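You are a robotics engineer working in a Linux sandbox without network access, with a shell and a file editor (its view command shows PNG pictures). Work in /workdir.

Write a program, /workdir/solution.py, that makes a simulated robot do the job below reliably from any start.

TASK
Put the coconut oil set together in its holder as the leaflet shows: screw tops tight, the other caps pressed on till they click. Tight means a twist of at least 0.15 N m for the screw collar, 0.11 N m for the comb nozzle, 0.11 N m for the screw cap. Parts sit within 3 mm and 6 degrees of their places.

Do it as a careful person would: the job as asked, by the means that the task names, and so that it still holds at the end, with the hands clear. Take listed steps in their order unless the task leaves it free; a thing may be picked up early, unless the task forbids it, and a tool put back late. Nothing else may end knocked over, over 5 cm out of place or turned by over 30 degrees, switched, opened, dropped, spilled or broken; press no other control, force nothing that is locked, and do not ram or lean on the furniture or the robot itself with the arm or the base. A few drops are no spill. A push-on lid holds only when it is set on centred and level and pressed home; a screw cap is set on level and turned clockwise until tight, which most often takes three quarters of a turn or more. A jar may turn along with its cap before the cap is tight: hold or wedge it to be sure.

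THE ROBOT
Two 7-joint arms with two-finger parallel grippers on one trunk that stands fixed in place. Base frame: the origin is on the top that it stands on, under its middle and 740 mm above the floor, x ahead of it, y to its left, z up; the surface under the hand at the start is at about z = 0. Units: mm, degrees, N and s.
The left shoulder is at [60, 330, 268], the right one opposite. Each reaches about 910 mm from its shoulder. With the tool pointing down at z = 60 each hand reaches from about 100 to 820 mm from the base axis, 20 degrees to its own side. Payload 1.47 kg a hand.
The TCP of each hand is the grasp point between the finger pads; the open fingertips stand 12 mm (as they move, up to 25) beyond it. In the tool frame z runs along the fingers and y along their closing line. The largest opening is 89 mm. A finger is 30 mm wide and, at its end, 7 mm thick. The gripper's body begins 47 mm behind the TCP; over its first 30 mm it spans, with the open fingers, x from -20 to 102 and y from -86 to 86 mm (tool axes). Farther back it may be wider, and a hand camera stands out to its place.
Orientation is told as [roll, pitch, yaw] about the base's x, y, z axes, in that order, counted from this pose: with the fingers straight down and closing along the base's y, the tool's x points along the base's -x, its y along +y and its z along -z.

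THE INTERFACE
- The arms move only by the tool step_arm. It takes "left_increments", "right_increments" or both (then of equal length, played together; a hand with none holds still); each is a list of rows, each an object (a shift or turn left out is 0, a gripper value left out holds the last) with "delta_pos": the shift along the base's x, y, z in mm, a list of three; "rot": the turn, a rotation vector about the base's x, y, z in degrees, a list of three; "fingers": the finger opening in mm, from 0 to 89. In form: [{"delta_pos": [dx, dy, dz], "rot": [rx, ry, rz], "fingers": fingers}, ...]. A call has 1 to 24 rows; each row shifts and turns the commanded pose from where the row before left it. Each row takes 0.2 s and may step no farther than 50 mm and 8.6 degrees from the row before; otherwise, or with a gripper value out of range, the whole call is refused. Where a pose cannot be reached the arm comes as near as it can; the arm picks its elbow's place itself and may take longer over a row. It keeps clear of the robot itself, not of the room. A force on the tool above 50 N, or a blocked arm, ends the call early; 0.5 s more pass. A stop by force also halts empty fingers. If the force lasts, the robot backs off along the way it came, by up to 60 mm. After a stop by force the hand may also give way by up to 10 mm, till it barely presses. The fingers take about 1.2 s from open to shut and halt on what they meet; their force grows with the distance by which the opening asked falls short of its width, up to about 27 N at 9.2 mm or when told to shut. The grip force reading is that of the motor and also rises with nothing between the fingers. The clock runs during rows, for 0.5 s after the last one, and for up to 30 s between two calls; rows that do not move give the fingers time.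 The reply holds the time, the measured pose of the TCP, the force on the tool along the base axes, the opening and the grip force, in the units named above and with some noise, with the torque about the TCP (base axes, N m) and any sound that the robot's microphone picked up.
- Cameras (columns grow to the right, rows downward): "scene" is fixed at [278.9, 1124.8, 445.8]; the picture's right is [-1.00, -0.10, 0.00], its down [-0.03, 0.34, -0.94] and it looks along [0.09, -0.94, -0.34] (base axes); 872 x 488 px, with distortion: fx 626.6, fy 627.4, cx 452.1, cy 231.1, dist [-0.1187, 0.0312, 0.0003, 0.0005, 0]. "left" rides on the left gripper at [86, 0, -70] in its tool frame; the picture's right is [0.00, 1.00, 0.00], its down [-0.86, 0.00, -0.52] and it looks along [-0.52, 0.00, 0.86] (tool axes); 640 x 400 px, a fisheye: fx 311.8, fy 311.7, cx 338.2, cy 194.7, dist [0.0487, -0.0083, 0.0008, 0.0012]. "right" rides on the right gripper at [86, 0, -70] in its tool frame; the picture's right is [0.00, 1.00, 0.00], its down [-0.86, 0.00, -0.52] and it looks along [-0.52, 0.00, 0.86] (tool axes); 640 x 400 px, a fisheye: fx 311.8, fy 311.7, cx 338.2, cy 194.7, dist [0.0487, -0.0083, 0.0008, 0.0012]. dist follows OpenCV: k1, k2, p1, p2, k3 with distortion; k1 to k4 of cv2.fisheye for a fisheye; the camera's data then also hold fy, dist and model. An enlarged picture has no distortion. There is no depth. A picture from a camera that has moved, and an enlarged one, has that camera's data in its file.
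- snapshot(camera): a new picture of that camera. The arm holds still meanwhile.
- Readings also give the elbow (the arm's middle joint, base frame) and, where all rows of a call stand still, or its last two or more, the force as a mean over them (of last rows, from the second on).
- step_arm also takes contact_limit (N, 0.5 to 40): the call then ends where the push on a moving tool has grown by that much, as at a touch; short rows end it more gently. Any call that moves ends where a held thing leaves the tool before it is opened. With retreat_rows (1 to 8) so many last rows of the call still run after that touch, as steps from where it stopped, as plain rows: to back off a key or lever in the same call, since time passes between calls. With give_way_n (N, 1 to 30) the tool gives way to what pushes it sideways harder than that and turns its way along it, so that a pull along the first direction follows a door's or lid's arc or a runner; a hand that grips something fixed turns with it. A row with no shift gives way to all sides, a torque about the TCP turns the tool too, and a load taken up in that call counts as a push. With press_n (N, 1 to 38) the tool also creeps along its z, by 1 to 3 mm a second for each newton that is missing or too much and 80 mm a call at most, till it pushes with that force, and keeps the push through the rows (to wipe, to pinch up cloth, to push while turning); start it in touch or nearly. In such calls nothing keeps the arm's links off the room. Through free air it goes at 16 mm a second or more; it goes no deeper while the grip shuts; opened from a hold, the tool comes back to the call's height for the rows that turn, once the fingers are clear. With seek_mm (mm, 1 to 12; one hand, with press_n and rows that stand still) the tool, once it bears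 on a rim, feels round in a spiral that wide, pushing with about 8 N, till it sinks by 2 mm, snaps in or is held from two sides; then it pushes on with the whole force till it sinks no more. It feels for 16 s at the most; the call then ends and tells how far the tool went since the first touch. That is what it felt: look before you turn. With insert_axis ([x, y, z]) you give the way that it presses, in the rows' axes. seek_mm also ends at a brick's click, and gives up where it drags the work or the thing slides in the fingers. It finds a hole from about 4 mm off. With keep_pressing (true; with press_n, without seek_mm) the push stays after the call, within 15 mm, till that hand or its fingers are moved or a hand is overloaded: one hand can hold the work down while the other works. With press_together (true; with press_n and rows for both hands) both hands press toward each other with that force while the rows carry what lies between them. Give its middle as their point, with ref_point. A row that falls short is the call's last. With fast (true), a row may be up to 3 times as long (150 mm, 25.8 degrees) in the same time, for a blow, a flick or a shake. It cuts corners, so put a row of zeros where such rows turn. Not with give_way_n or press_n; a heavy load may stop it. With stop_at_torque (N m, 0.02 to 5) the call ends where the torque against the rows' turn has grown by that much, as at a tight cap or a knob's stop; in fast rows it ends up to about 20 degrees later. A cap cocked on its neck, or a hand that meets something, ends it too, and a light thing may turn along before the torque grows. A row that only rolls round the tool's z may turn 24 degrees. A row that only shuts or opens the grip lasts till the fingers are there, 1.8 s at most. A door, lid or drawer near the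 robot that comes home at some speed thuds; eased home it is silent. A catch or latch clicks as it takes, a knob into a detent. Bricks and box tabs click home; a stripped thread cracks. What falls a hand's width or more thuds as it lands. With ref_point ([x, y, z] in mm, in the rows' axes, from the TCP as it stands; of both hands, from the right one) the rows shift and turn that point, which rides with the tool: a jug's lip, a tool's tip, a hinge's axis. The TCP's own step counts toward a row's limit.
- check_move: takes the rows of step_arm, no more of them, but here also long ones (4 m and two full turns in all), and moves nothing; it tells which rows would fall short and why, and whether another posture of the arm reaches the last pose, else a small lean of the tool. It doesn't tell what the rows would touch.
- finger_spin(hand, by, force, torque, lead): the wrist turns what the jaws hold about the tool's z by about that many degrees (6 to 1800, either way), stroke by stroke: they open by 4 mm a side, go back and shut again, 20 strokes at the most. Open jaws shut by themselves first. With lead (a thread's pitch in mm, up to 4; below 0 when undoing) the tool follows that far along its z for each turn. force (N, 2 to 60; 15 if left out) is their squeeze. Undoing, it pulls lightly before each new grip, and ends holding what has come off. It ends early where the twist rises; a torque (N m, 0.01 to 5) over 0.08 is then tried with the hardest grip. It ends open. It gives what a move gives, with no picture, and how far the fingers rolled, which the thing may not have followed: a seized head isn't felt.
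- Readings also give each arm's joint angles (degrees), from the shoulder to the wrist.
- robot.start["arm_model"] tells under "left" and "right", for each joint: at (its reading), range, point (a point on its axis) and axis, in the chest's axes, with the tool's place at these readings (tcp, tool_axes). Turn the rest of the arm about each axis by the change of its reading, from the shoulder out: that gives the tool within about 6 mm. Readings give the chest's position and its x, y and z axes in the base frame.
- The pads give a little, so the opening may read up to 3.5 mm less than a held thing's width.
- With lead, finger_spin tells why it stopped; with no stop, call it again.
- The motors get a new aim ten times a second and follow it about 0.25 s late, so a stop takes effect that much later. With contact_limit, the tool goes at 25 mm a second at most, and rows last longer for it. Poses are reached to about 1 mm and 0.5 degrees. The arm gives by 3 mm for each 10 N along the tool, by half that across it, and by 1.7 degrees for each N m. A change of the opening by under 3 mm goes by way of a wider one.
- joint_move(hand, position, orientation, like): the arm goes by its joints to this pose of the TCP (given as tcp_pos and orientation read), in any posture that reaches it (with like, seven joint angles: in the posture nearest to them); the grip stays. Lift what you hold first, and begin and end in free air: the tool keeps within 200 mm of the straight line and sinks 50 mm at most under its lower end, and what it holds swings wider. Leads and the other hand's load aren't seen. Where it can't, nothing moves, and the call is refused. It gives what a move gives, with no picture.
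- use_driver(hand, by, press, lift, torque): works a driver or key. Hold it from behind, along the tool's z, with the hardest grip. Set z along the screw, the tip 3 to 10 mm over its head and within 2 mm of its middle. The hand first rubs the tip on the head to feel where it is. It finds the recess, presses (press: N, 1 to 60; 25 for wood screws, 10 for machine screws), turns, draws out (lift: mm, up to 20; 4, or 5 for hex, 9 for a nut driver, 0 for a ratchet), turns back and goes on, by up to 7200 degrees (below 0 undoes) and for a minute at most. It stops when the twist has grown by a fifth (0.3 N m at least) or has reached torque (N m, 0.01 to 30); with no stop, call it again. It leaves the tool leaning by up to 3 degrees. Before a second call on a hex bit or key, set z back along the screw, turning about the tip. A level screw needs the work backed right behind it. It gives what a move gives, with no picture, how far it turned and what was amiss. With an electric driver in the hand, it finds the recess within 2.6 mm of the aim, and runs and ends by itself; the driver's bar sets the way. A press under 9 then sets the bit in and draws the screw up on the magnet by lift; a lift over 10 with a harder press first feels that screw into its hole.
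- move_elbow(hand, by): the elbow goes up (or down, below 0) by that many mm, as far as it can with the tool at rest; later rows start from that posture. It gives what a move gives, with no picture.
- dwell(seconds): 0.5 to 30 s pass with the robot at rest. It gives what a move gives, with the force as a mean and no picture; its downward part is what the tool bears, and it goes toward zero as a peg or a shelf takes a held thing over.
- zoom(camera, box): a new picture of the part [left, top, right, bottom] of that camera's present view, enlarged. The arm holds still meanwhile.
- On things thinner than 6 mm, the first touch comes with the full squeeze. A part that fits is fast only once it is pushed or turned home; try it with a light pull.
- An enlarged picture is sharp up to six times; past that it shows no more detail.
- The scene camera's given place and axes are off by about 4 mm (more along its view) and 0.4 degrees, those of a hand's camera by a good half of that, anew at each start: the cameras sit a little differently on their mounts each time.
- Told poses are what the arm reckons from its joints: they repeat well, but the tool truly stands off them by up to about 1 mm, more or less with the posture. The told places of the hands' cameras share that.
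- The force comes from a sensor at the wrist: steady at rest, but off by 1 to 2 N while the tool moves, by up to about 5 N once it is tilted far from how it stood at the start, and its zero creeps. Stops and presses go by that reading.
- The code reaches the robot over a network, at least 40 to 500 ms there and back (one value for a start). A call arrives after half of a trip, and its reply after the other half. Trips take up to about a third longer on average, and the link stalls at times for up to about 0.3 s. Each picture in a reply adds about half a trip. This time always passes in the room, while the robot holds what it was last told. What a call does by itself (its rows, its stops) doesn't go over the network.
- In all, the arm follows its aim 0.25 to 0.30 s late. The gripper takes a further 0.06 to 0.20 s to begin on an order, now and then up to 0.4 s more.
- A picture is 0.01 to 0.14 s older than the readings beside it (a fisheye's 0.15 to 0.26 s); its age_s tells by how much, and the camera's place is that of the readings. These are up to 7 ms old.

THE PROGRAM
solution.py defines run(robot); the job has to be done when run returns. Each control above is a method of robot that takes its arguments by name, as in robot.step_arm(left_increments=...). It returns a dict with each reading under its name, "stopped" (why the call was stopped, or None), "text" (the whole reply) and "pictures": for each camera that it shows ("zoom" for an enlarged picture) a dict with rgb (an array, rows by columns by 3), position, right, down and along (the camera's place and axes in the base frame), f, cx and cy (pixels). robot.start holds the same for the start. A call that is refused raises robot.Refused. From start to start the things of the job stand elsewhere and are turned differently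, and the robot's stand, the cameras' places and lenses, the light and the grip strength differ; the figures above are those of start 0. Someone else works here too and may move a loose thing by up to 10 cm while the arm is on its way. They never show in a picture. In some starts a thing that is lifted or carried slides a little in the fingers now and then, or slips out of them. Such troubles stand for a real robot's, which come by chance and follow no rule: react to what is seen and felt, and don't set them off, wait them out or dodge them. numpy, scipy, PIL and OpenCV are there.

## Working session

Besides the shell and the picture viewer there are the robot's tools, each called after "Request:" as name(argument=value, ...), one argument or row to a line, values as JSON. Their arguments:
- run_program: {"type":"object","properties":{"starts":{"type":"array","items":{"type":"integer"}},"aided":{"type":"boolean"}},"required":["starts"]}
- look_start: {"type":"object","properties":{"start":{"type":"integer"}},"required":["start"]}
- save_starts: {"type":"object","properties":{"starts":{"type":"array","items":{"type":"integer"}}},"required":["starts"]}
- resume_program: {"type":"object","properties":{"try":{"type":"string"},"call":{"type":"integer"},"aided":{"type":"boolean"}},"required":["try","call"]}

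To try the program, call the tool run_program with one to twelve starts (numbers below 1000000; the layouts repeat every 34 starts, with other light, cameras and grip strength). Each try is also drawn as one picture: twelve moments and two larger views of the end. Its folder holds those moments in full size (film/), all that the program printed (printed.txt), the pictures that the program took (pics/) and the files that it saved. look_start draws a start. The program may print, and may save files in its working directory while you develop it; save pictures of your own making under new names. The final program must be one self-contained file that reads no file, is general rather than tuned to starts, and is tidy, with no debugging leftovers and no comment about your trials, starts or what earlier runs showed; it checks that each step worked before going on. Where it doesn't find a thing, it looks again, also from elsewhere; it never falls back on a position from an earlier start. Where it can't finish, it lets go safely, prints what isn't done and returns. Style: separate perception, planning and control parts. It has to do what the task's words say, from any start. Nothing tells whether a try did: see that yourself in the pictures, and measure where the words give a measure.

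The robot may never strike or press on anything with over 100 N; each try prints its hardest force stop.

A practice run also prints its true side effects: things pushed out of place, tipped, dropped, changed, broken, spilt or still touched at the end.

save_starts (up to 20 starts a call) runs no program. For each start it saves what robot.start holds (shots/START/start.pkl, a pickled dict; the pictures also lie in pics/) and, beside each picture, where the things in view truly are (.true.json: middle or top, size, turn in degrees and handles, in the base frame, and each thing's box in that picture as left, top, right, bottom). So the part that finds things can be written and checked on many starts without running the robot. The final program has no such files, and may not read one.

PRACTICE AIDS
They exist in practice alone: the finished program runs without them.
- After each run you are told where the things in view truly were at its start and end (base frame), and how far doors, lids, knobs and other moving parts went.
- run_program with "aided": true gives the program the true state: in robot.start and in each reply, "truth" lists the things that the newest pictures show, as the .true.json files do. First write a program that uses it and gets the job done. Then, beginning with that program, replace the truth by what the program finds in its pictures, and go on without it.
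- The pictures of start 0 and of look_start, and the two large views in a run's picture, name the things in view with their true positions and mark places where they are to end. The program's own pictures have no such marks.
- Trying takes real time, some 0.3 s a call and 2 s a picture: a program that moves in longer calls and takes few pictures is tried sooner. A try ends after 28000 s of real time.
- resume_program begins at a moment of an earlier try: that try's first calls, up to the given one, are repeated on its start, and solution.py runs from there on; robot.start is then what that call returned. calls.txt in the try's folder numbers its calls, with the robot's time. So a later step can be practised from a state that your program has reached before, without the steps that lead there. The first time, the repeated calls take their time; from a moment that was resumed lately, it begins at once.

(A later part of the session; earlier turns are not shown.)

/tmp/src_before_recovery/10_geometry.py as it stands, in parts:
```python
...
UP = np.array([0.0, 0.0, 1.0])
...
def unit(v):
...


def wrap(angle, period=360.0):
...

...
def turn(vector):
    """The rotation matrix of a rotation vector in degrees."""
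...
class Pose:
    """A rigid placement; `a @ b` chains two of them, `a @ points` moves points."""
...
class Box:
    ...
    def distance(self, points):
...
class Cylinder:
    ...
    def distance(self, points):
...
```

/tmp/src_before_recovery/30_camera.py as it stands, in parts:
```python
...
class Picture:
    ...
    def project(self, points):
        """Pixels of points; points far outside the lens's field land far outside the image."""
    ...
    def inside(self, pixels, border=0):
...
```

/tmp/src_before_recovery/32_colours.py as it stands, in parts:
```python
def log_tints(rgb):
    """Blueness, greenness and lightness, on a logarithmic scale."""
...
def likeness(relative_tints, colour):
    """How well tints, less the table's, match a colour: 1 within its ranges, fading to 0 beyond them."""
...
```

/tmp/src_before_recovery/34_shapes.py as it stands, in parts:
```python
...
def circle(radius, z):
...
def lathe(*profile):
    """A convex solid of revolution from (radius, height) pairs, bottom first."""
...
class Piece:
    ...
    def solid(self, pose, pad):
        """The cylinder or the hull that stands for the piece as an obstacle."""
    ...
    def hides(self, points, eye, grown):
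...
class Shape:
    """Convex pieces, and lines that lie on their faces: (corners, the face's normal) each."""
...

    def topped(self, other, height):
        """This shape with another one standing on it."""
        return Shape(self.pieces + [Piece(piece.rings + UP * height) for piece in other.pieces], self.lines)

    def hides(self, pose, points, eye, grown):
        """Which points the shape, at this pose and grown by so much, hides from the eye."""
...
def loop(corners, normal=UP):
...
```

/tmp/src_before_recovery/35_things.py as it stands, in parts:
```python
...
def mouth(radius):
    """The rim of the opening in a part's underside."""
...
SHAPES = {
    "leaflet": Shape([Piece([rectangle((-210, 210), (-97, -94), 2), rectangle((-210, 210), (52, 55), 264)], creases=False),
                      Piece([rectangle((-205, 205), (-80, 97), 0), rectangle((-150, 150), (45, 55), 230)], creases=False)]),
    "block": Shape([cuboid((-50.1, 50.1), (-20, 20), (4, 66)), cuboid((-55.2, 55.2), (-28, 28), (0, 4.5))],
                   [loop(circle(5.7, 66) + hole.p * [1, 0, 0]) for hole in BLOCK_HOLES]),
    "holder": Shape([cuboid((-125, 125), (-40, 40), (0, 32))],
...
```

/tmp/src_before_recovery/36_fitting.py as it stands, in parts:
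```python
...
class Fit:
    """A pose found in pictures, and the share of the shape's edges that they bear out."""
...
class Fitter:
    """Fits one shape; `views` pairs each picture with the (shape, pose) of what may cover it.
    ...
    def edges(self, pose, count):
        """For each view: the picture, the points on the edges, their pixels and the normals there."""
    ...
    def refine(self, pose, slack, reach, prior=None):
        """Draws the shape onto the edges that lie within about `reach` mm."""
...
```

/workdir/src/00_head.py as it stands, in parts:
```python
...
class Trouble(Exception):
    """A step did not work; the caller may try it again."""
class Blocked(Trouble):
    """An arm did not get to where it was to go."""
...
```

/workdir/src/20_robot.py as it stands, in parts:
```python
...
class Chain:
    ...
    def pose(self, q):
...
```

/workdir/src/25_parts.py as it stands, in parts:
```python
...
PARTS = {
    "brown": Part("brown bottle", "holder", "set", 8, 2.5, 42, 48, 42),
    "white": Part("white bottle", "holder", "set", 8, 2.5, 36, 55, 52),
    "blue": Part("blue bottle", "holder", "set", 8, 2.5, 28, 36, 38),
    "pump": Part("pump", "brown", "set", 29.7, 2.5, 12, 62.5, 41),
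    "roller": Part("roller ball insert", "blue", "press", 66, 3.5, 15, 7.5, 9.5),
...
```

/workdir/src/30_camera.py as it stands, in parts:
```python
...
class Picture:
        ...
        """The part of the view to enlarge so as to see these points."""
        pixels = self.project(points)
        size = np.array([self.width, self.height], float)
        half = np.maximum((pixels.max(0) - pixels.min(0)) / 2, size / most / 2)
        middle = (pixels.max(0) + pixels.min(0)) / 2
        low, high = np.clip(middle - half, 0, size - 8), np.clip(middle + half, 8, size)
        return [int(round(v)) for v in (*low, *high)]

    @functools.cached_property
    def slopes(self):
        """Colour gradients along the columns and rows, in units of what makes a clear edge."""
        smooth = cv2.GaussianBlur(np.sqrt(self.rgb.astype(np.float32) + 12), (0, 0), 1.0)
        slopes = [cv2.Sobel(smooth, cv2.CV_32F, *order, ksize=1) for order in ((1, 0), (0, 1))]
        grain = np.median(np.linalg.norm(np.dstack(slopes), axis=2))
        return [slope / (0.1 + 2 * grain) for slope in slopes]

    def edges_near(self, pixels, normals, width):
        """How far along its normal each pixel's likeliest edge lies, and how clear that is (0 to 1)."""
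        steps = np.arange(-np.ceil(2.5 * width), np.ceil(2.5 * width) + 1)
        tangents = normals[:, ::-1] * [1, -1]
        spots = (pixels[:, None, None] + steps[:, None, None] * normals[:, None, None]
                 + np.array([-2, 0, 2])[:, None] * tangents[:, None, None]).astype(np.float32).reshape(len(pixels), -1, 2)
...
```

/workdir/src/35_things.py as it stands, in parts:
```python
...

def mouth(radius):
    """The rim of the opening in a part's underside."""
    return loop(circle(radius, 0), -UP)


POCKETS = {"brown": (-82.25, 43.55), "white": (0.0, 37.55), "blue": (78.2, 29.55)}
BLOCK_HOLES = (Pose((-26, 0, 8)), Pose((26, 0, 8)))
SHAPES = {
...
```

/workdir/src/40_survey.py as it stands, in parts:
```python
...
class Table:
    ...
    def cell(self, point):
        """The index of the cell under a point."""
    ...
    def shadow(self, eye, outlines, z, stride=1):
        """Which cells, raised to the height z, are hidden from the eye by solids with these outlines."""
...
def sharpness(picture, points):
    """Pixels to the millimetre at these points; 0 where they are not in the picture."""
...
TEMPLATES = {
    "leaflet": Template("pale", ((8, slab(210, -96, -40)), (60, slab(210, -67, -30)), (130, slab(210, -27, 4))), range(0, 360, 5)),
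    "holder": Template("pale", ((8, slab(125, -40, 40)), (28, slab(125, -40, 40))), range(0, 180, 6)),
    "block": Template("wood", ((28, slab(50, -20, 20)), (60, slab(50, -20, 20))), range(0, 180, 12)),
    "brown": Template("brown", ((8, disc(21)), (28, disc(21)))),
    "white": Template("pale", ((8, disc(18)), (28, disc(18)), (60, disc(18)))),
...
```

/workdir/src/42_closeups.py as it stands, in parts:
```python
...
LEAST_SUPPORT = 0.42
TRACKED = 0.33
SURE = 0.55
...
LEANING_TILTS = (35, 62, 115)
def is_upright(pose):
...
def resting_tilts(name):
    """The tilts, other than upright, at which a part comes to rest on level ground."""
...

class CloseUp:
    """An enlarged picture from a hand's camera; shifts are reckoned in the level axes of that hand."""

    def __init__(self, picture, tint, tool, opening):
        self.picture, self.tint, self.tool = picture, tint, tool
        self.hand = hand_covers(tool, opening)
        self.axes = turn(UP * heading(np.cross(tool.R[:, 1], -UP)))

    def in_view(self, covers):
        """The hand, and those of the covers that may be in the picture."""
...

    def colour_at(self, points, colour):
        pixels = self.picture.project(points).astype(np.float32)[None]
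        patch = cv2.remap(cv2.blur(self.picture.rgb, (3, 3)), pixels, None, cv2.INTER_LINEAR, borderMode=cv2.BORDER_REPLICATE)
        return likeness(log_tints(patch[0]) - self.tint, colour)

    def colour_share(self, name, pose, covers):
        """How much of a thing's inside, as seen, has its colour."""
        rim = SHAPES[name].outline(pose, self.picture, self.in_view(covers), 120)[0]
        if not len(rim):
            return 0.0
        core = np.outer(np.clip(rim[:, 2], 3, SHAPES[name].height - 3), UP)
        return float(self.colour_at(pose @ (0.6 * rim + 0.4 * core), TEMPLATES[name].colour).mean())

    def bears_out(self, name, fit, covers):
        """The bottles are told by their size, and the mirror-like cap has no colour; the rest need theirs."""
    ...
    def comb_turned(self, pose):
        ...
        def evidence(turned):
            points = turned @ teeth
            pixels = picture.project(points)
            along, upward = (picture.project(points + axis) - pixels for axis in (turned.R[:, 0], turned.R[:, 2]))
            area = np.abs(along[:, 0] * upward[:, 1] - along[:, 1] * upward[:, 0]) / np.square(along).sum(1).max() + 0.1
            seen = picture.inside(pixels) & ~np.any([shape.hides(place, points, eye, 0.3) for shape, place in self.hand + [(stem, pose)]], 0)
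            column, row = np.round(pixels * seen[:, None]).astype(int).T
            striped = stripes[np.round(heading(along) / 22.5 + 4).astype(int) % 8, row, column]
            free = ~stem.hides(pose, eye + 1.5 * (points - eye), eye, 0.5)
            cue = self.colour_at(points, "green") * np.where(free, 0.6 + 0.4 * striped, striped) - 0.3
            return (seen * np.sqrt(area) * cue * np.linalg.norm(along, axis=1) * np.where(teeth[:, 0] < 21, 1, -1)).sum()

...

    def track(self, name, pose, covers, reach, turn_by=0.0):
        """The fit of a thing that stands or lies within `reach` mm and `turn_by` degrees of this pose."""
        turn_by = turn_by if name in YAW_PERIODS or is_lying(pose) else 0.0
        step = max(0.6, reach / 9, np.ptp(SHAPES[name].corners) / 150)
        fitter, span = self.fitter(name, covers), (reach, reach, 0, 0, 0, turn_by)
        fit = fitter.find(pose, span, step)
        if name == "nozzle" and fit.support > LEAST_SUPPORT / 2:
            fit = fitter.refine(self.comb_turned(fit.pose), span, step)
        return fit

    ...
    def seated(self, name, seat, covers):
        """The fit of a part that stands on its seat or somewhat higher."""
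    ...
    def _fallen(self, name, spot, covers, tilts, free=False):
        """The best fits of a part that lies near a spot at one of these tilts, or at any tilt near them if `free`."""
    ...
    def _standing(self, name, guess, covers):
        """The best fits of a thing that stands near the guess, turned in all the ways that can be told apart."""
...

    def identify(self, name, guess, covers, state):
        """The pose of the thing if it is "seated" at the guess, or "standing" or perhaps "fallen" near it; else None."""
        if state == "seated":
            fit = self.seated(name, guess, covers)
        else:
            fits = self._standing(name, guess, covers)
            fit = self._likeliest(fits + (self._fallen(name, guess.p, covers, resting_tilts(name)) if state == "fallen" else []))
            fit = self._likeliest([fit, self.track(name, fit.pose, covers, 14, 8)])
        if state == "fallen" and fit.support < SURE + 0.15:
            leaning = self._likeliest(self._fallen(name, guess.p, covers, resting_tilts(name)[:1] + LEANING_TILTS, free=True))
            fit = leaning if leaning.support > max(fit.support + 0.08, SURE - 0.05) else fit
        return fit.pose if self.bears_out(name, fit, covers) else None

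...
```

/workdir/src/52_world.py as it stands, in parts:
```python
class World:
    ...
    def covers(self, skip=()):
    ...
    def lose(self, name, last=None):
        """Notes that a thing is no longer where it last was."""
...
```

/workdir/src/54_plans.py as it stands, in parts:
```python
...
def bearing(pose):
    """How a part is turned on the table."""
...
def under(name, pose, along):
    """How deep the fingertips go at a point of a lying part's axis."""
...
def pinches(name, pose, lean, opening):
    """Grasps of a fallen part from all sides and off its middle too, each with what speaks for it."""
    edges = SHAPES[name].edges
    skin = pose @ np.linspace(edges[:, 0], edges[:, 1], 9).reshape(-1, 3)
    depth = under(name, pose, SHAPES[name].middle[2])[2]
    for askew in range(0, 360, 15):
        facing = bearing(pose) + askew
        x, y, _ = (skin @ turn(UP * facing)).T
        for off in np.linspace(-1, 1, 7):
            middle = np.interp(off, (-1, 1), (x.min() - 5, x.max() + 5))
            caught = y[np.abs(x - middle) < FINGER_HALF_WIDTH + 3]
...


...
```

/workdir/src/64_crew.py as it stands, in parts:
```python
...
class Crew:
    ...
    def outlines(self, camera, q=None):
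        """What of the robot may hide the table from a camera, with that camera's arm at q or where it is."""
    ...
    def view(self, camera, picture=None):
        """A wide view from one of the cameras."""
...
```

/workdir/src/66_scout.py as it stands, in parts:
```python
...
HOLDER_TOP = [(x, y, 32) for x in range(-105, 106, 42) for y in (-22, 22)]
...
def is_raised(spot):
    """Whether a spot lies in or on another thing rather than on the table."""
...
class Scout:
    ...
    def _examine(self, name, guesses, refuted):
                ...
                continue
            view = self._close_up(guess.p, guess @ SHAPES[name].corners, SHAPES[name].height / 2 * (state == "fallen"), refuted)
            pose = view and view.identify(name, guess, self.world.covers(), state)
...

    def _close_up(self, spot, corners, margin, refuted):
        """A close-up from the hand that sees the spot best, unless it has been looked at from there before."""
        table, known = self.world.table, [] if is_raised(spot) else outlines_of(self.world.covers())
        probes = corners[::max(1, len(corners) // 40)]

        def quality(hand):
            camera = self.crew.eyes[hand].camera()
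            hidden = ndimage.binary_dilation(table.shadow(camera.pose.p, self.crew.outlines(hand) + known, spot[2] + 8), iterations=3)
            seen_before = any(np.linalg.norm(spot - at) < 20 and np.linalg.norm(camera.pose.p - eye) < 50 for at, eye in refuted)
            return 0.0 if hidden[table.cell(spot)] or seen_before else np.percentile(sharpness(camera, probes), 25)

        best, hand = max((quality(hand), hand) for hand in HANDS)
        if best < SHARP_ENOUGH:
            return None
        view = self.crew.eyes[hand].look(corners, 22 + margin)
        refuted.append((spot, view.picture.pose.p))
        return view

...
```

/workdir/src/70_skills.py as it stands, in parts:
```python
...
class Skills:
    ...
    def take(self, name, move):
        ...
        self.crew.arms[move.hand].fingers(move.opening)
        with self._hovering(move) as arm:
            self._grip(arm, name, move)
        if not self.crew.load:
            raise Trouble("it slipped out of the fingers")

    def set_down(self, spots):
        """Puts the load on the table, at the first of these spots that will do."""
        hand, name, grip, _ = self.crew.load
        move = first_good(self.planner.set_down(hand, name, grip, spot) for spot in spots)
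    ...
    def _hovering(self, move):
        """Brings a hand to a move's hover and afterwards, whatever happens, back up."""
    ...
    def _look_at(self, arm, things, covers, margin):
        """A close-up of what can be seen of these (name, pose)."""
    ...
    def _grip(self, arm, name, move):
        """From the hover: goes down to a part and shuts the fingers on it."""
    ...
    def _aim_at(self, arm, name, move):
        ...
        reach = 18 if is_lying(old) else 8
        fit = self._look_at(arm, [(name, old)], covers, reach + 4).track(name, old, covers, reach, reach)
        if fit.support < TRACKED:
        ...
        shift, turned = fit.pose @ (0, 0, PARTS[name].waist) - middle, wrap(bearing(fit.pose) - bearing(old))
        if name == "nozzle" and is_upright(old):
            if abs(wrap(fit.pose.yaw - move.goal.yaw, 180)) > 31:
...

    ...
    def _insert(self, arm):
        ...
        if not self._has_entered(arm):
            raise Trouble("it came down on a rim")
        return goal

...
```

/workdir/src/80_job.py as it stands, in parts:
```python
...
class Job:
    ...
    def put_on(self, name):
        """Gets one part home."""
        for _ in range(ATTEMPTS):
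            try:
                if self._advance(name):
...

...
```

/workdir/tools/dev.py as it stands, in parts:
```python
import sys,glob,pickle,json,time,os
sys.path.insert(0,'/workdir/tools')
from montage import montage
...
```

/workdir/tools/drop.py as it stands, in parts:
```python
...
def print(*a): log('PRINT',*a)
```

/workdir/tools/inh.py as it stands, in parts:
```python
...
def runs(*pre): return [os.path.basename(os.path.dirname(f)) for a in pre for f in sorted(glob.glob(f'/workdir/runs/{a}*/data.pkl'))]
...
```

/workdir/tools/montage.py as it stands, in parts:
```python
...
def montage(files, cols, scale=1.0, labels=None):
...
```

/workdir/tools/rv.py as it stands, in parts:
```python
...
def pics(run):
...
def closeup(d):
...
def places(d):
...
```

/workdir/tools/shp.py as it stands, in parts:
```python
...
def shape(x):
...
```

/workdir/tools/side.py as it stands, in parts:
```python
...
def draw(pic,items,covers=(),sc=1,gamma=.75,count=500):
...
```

View /workdir/view/a.png

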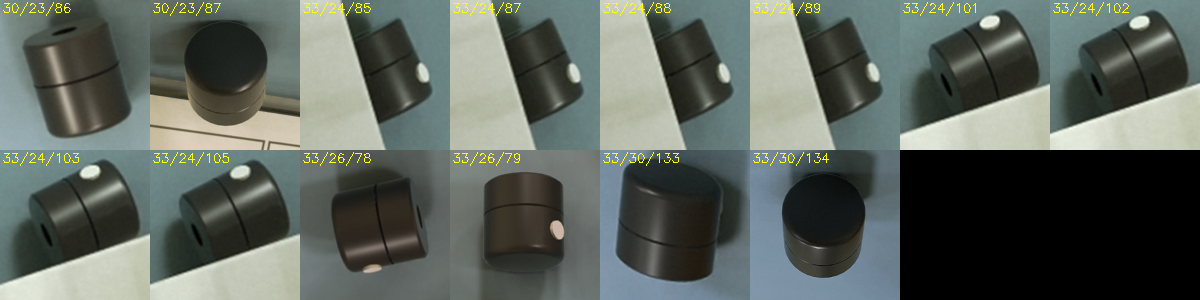

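```bash
cd /workdir && cat > tools/mouth.py <<'EOF'
from inh import *
MO={'cap':8.5,'tip':3.2,'button':2.3,'hood':10.7}
def flip(n,p): return p@Pose(UP*SHAPES[n].height,turn([180,0,0]))
rows={n:[] for n in MO}
for run in runs(*sys.argv[1:]):
    D=pics(run)
    for k,d in enumerate(D):
        if not d or not('_grip' in d['tag'] or '_aim_at' in d['tag'] or '_close_up' in d['tag']) : continue
        P=places(d); v=None
        if '_close_up' in d['tag']:
            if k+1>=len(D): continue
            P={n:p for n,p in places(D[k+1]).items() if n not in P}
        for n in MO:
            if n not in P or P[n].p[2]>60: continue
            v=v or closeup(d); mid=P[n]@SHAPES[n].middle
            if not v.picture.inside(v.picture.project(mid),150): continue
            f=v.track(n,P[n],[],8,8)
            if f.support<.33: continue
            F=max((f.pose,flip(n,f.pose)),key=lambda p:-p.R[:,2]@(v.picture.pose.p-p.p)); fac=-F.R[:,2]@unit(v.picture.pose.p-F.p)
            if fac<.15: continue
            sh=Shape([lathe((MO[n],0),(MO[n],.05))]); r=Fitter(sh,[(v.picture,v.hand)],F.R).refine(F,(.7,.7,0,0,0,0),.7); s=r.support
            L=lambda rad: np.median(log_tints(cv2.remap(v.picture.rgb,v.picture.project(r.pose@circle(rad,0)).astype(np.float32)[None],None,cv2.INTER_LINEAR))[0,:,2])
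            dark=L(MO[n]+1.1)-L(MO[n]*.6)
            sc=v.picture.focus[0]/np.linalg.norm(mid-v.picture.pose.p); h=int(SHAPES[n].height*.8*sc)
            im=cv2.resize(cv2.getRectSubPix(v.picture.rgb,(2*h,2*h),tuple(map(float,v.picture.project(mid)))),(120,120),interpolation=cv2.INTER_AREA)[...,::-1].copy()
            cv2.putText(im,f'{s:.2f} {dark:.2f} f{fac:.1f}',(2,12),0,.4,(0,255,255),1); rows[n].append((s,dark,fac,im))
out=[]
for n in MO:
    r=sorted(rows[n],key=lambda x:-x[0]-x[1]); print(n,len(r),' '.join(f'{x[0]:.2f},{x[1]:.2f}' for x in r[:14]))
    t=[x[3] for x in r[:10]]; out.append(np.hstack(t+[t[0]*0]*(10-len(t))))
cv2.imwrite('/workdir/view/a.png',np.vstack(out))
EOF
rm -f view/a.png; OMP_NUM_THREADS=1 python3 tools/mouth.py 027 029 030 033
```

```text
cap 84 0.95,1.26 0.95,1.00 0.18,0.18 0.18,0.17 0.28,0.07 0.33,0.01 0.31,0.00 0.29,-0.02 0.24,0.01 0.26,-0.01 0.30,-0.05 0.26,-0.02 0.24,-0.00 0.24,-0.03
tip 79 1.00,1.75 0.99,1.10 0.84,1.18 0.96,1.03 0.97,1.02 0.85,1.00 0.89,0.96 0.80,0.97 0.60,-0.07 0.44,-0.00 0.44,-0.06 0.36,0.02 0.35,0.01 0.32,-0.11
button 71 0.94,1.22 0.17,-0.05 0.05,0.03 0.06,0.01 0.05,0.01 0.05,0.01 0.04,0.01 0.03,0.02 0.03,0.02 0.05,0.00 0.04,0.01 0.10,-0.05 0.04,0.01 0.04,0.01
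hood 71 0.95,1.65 0.61,1.59 0.53,-0.11 0.34,0.02 0.33,0.02 0.31,-0.05 0.27,-0.02 0.23,0.01 0.23,-0.00 0.22,0.01 0.28,-0.05 0.15,0.07 0.28,-0.09 0.13,0.03
```

View /workdir/view/a.png

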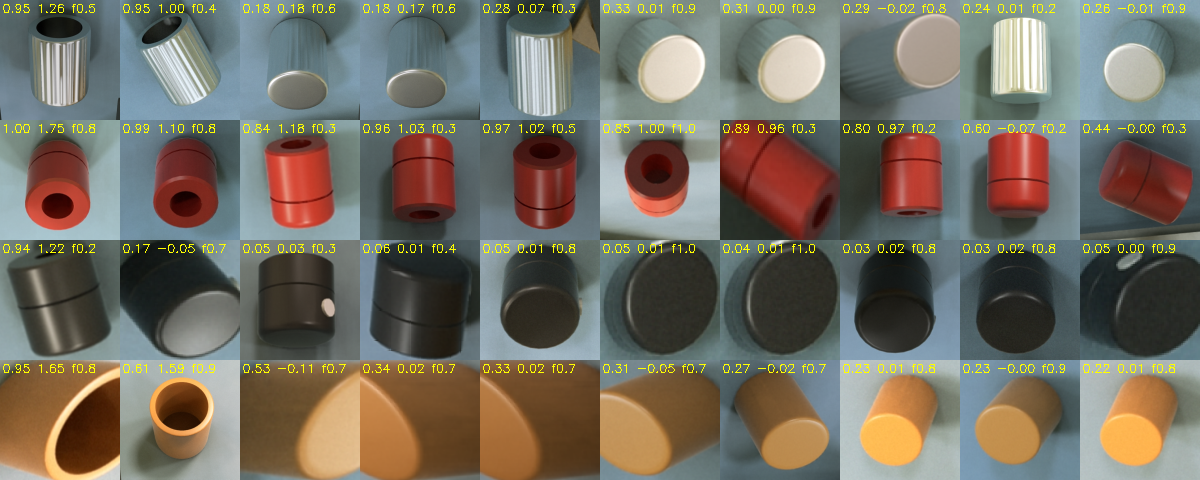

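```bash
cd /workdir && python3 - <<'EOF'
import sys
sys.path.insert(0,'/workdir/tools'); from ed import *
f='src/35_things.py'
sub(f,'''def mouth(radius):
    """The rim of the opening in a part's underside."""
    return loop(circle(radius, 0), -UP)


''','''def mouth(radius):
    """The rim of the opening in a part's underside."""
    return loop(circle(radius, 0), -UP)


CAP_MOUTHS = {"cap": 8.5, "tip": 3.2, "button": 2.3, "hood": 10.7}
''')
for n,r in (('cap',8.5),('tip',3.2),('button',2.3),('hood',10.7)): sub(f,f'[mouth({r})]',f'[mouth(CAP_MOUTHS["{n}"])]')
sub('src/34_shapes.py','''    def topped(self''','''    @functools.cached_property
    def skin(self):
        """Points all over the surface."""
        return np.linspace(self.edges[:, 0], self.edges[:, 1], 9).reshape(-1, 3)

    def topped(self''')
sub('src/54_plans.py','''    edges = SHAPES[name].edges
    skin = pose @ np.linspace(edges[:, 0], edges[:, 1], 9).reshape(-1, 3)
    depth = under(name, pose, SHAPES[name].middle[2])[2]
''','''    skin, depth = pose @ SHAPES[name].skin, under(name, pose, SHAPES[name].middle[2])[2]
''')
f='src/42_closeups.py'
sub(f,'''class CloseUp:''','''def overlaps(name, pose, things):
    """Whether a part in this pose would lie within one of the things, each a (shape, pose)."""
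    skin = pose @ SHAPES[name].skin[::7]
    return any(piece.solid(place, 0).distance(skin).min() < -3 for shape, place in things for piece in shape.pieces)


class CloseUp:''')
cut(f,'    def colour_at(self','    def colour_share(','''    def tints_at(self, points):
        pixels = self.picture.project(points).astype(np.float32)[None]
        patch = cv2.remap(cv2.blur(self.picture.rgb, (3, 3)), pixels, None, cv2.INTER_LINEAR, borderMode=cv2.BORDER_REPLICATE)
        return log_tints(patch[0]) - self.tint

''')
sub(f,'float(self.colour_at(pose @ (0.6 * rim + 0.4 * core), TEMPLATES[name].colour).mean())','float(likeness(self.tints_at(pose @ (0.6 * rim + 0.4 * core)), TEMPLATES[name].colour).mean())')
sub(f,'self.colour_at(points, "green")','likeness(self.tints_at(points), "green")')
sub(f,'''    def track(self, name''','''    def right_way_round(self, name, pose, covers):
        """A cap's outline is much the same end for end; its opening, a dark hole, tells which end is in view."""
        if name not in CAP_MOUTHS:
            return pose
        eye, radius = self.picture.pose.p, CAP_MOUTHS[name]
        ends = pose, pose @ Pose(UP * SHAPES[name].height, turn([180, 0, 0]))
        opened, closed = sorted(ends, key=lambda end: end.R[:, 2] @ (eye - end.p))
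        fitter = Fitter(Shape([lathe((radius, 0), (radius, 0.05))]), [(self.picture, self.in_view(covers))], opened.R)
        rim = fitter.refine(opened, (0.7, 0.7, 0, 0, 0, 0), 0.7)
        if opened.R[:, 2] @ unit(opened.p - eye) < 0.17 or rim.count < 200:
            return pose
        inside, outside = (np.median(self.tints_at(rim.pose @ circle(r, 0))[:, 2]) for r in (0.6 * radius, radius + 1.1))
        return opened if rim.support > LEAST_SUPPORT and outside - inside > 0.5 else closed

    def track(self, name''')
cut(f,'    def identify(self',None,'''    def _anyhow(self, name, guess, covers):
        """The best fit of a part that has come to rest near the guess, on level ground or leaning on something."""
        def possible(fits):
            return likeliest([Fit(guess)] + [fit for fit in fits if not overlaps(name, fit.pose, covers)])

        fit = possible(self._standing(name, guess, covers) + self._fallen(name, guess.p, covers, resting_tilts(name)))
        fit = possible([fit, self.track(name, fit.pose, covers, 14, 8)])
        if fit.support > SURE + 0.15:
            return fit
        leaning = possible(self._fallen(name, guess.p, covers, resting_tilts(name)[:1] + LEANING_TILTS, free=True))
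        return leaning if leaning.support > max(fit.support + 0.08, SURE - 0.05) else fit

    def identify(self, name, guess, covers, state):
        """The pose of the thing if it is "seated" at the guess, or "standing" or perhaps "fallen" near it; else None."""
        if state == "seated":
            fit = self.seated(name, guess, covers)
        elif state == "fallen":
            fit = self._anyhow(name, guess, covers)
        else:
            fit = likeliest(self._standing(name, guess, covers))
            fit = likeliest([fit, self.track(name, fit.pose, covers, 14, 8)])
        return self.right_way_round(name, fit.pose, covers) if self.bears_out(name, fit, covers) else None
''')
sub(f,'''def overlaps(''','''def likeliest(fits):
    return max(fits, key=lambda fit: fit.support * min(fit.count / 120, 1))


def overlaps(''')
f='src/66_scout.py'
cut(f,'    def _close_up(self','        best, hand = max(','''    def _close_up(self, spot, corners, margin, refuted):
        """A close-up from the hand that sees the spot best, unless it has been looked at from there before."""
        table, known = self.world.table, [] if is_raised(spot) else self.world.covers()
        probes = corners[::max(1, len(corners) // 40)]

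        def quality(hand):
            camera = self.crew.eyes[hand].camera()
            eye = camera.pose.p
            behind_robot = ndimage.binary_dilation(table.shadow(eye, self.crew.outlines(hand), spot[2] + 8), iterations=3)
            behind_things = np.any([shape.hides(pose, probes, eye, 0) for shape, pose in known], 0)
            seen_before = any(np.linalg.norm(spot - at) < 20 and np.linalg.norm(eye - old) < 50 for at, old in refuted)
            if behind_robot[table.cell(spot)] or behind_things.mean() > 0.45 or seen_before:
                return 0.0
            return np.percentile(sharpness(camera, probes), 25)

''')
f='src/70_skills.py'
cut(f,'        fit = self._look_at(arm, [(name, old)], covers, reach + 4)','        if name == "nozzle" and is_upright(old)','''        view = self._look_at(arm, [(name, old)], covers, reach + 4)
        fit = view.track(name, old, covers, reach, reach)
        if fit.support < TRACKED:
            self.world.lose(name)
            raise Trouble("it is not where it was")
        self.world.places[name] = view.right_way_round(name, fit.pose, covers)
        if self.world.places[name] is not fit.pose:
            raise Trouble("it is the other way round")
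        middle = old @ (0, 0, PARTS[name].waist)
        shift, turned = fit.pose @ (0, 0, PARTS[name].waist) - middle, wrap(bearing(fit.pose) - bearing(old))
''')
sub(f,'raise Trouble("it came down on a rim")','raise Blocked("it came down on a rim")')
sub(f,'''        with self._hovering(move) as arm:
            self._grip(arm, name, move)
        if not self.crew.load:''','''        try:
            with self._hovering(move) as arm:
                self._grip(arm, name, move)
        except Blocked:
            if name in self.world.places and not is_upright(self.world.places[name]):
                self.world.lose(name)
            raise
        if not self.crew.load:''')
sub('src/80_job.py','''        """Gets one part home."""
''','''        """Gets one part home."""
        self.planner.failures.clear()
''')
EOF
cat > tools/ghost.py <<'EOF'
"""false finds of absent parts in the holder-top close-ups"""
from inh import *
last=[None]; _b=CloseUp.bears_out
def wb(s,n,f,c): last[0]=f; return _b(s,n,f,c)
CloseUp.bears_out=wb
D=pics('033_start24'); ims=[]; labs=[]
for n in sys.argv[1].split(','):
  out=[]
  for k in list(range(83,93))+list(range(95,107)):
    d=D[k]
    if '_close_up' not in d['tag']: continue
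    v=closeup(d); P=places(d); H=P['holder']
    spots=[H@Pose(s) for s in HOLDER_TOP]; g=min(spots,key=lambda s:np.linalg.norm(v.picture.project(s.p+UP*8)-320))
    pose=v.identify(n,g,[(SHAPES[m],p) for m,p in P.items()],'fallen'); f=last[0]
    out.append(f'{f.support:.2f}/{f.count}'+'*'*bool(pose))
    if pose: ims.append(draw(v.picture,[(SHAPES[n],f.pose)],v.hand,count=150)); labs.append(f'{n}/{k} {f.support:.2f}')
  print(n,*out,flush=True)
if ims: cv2.imwrite('/workdir/view/%s.png'%os.environ.get('O','a'),montage(ims[:12],4,.45,labs[:12]))
EOF
rm -f view/a.png view/b.png; export OMP_NUM_THREADS=1; (python3 tools/ghost.py cap,roller & O=b python3 tools/ghost.py pump,white,blue; wait)
```

```text
pump 0.00/0 0.25/111 0.12/175 0.00/0 0.10/122 0.00/0 0.12/225 0.12/264 0.09/190 0.10/182 0.08/168 0.00/0 0.00/0 0.13/237 0.00/0 0.00/0 0.10/246 0.10/261 0.17/230 0.00/0 0.23/253 0.11/170
cap 0.00/0 0.34/117 0.19/150 0.15/231 0.00/0 0.00/0 0.00/0 0.00/0 0.45/248* 0.23/236 0.00/0 0.00/0 0.00/0 0.15/68 0.00/0 0.19/133 0.00/0 0.00/0 0.16/187 0.14/176 0.43/300* 0.44/285*
roller 0.00/0 0.00/0 0.86/13 0.00/0 0.18/203 0.00/0 0.00/0 0.00/0 0.09/172 0.13/171 0.50/71* 0.63/28 0.00/0 0.00/0 0.95/20 0.82/19 0.00/0 0.00/0 0.00/0 0.00/0 0.12/169 0.12/169
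white 0.00/0 0.00/0 0.31/212 0.00/0 0.09/234 0.00/0 0.08/277 0.25/273 0.27/244 0.26/273 0.00/0 0.00/0 0.00/0 0.00/0 0.00/0 0.00/0 0.00/0 0.00/0 0.09/265 0.10/268 0.12/275 0.24/260
blue 0.00/0 0.00/0 0.09/149 0.35/250 0.00/0 0.35/250 0.00/0 0.33/278 0.00/0 0.24/283 0.00/0 0.00/0 0.00/0 0.00/0 0.00/0 0.00/0 0.00/0 0.00/0 0.10/227 0.00/0 0.29/272 0.29/272
```

```bash
cd /workdir && ls && wc -l src/*
```

```text
pics
runs
shots
solution.py
src
start0
tools
view
    29 src/00_head.py
   163 src/10_geometry.py
   149 src/20_robot.py
    33 src/25_parts.py
   110 src/30_camera.py
    41 src/32_colours.py
   118 src/34_shapes.py
    86 src/35_things.py
    93 src/36_fitting.py
   172 src/40_survey.py
   196 src/42_closeups.py
   176 src/50_planning.py
    53 src/52_world.py
   390 src/54_plans.py
    43 src/56_views.py
   116 src/60_control.py
    33 src/62_eye.py
   113 src/64_crew.py
   142 src/66_scout.py
   297 src/70_skills.py
   103 src/80_job.py
  2656 total
```

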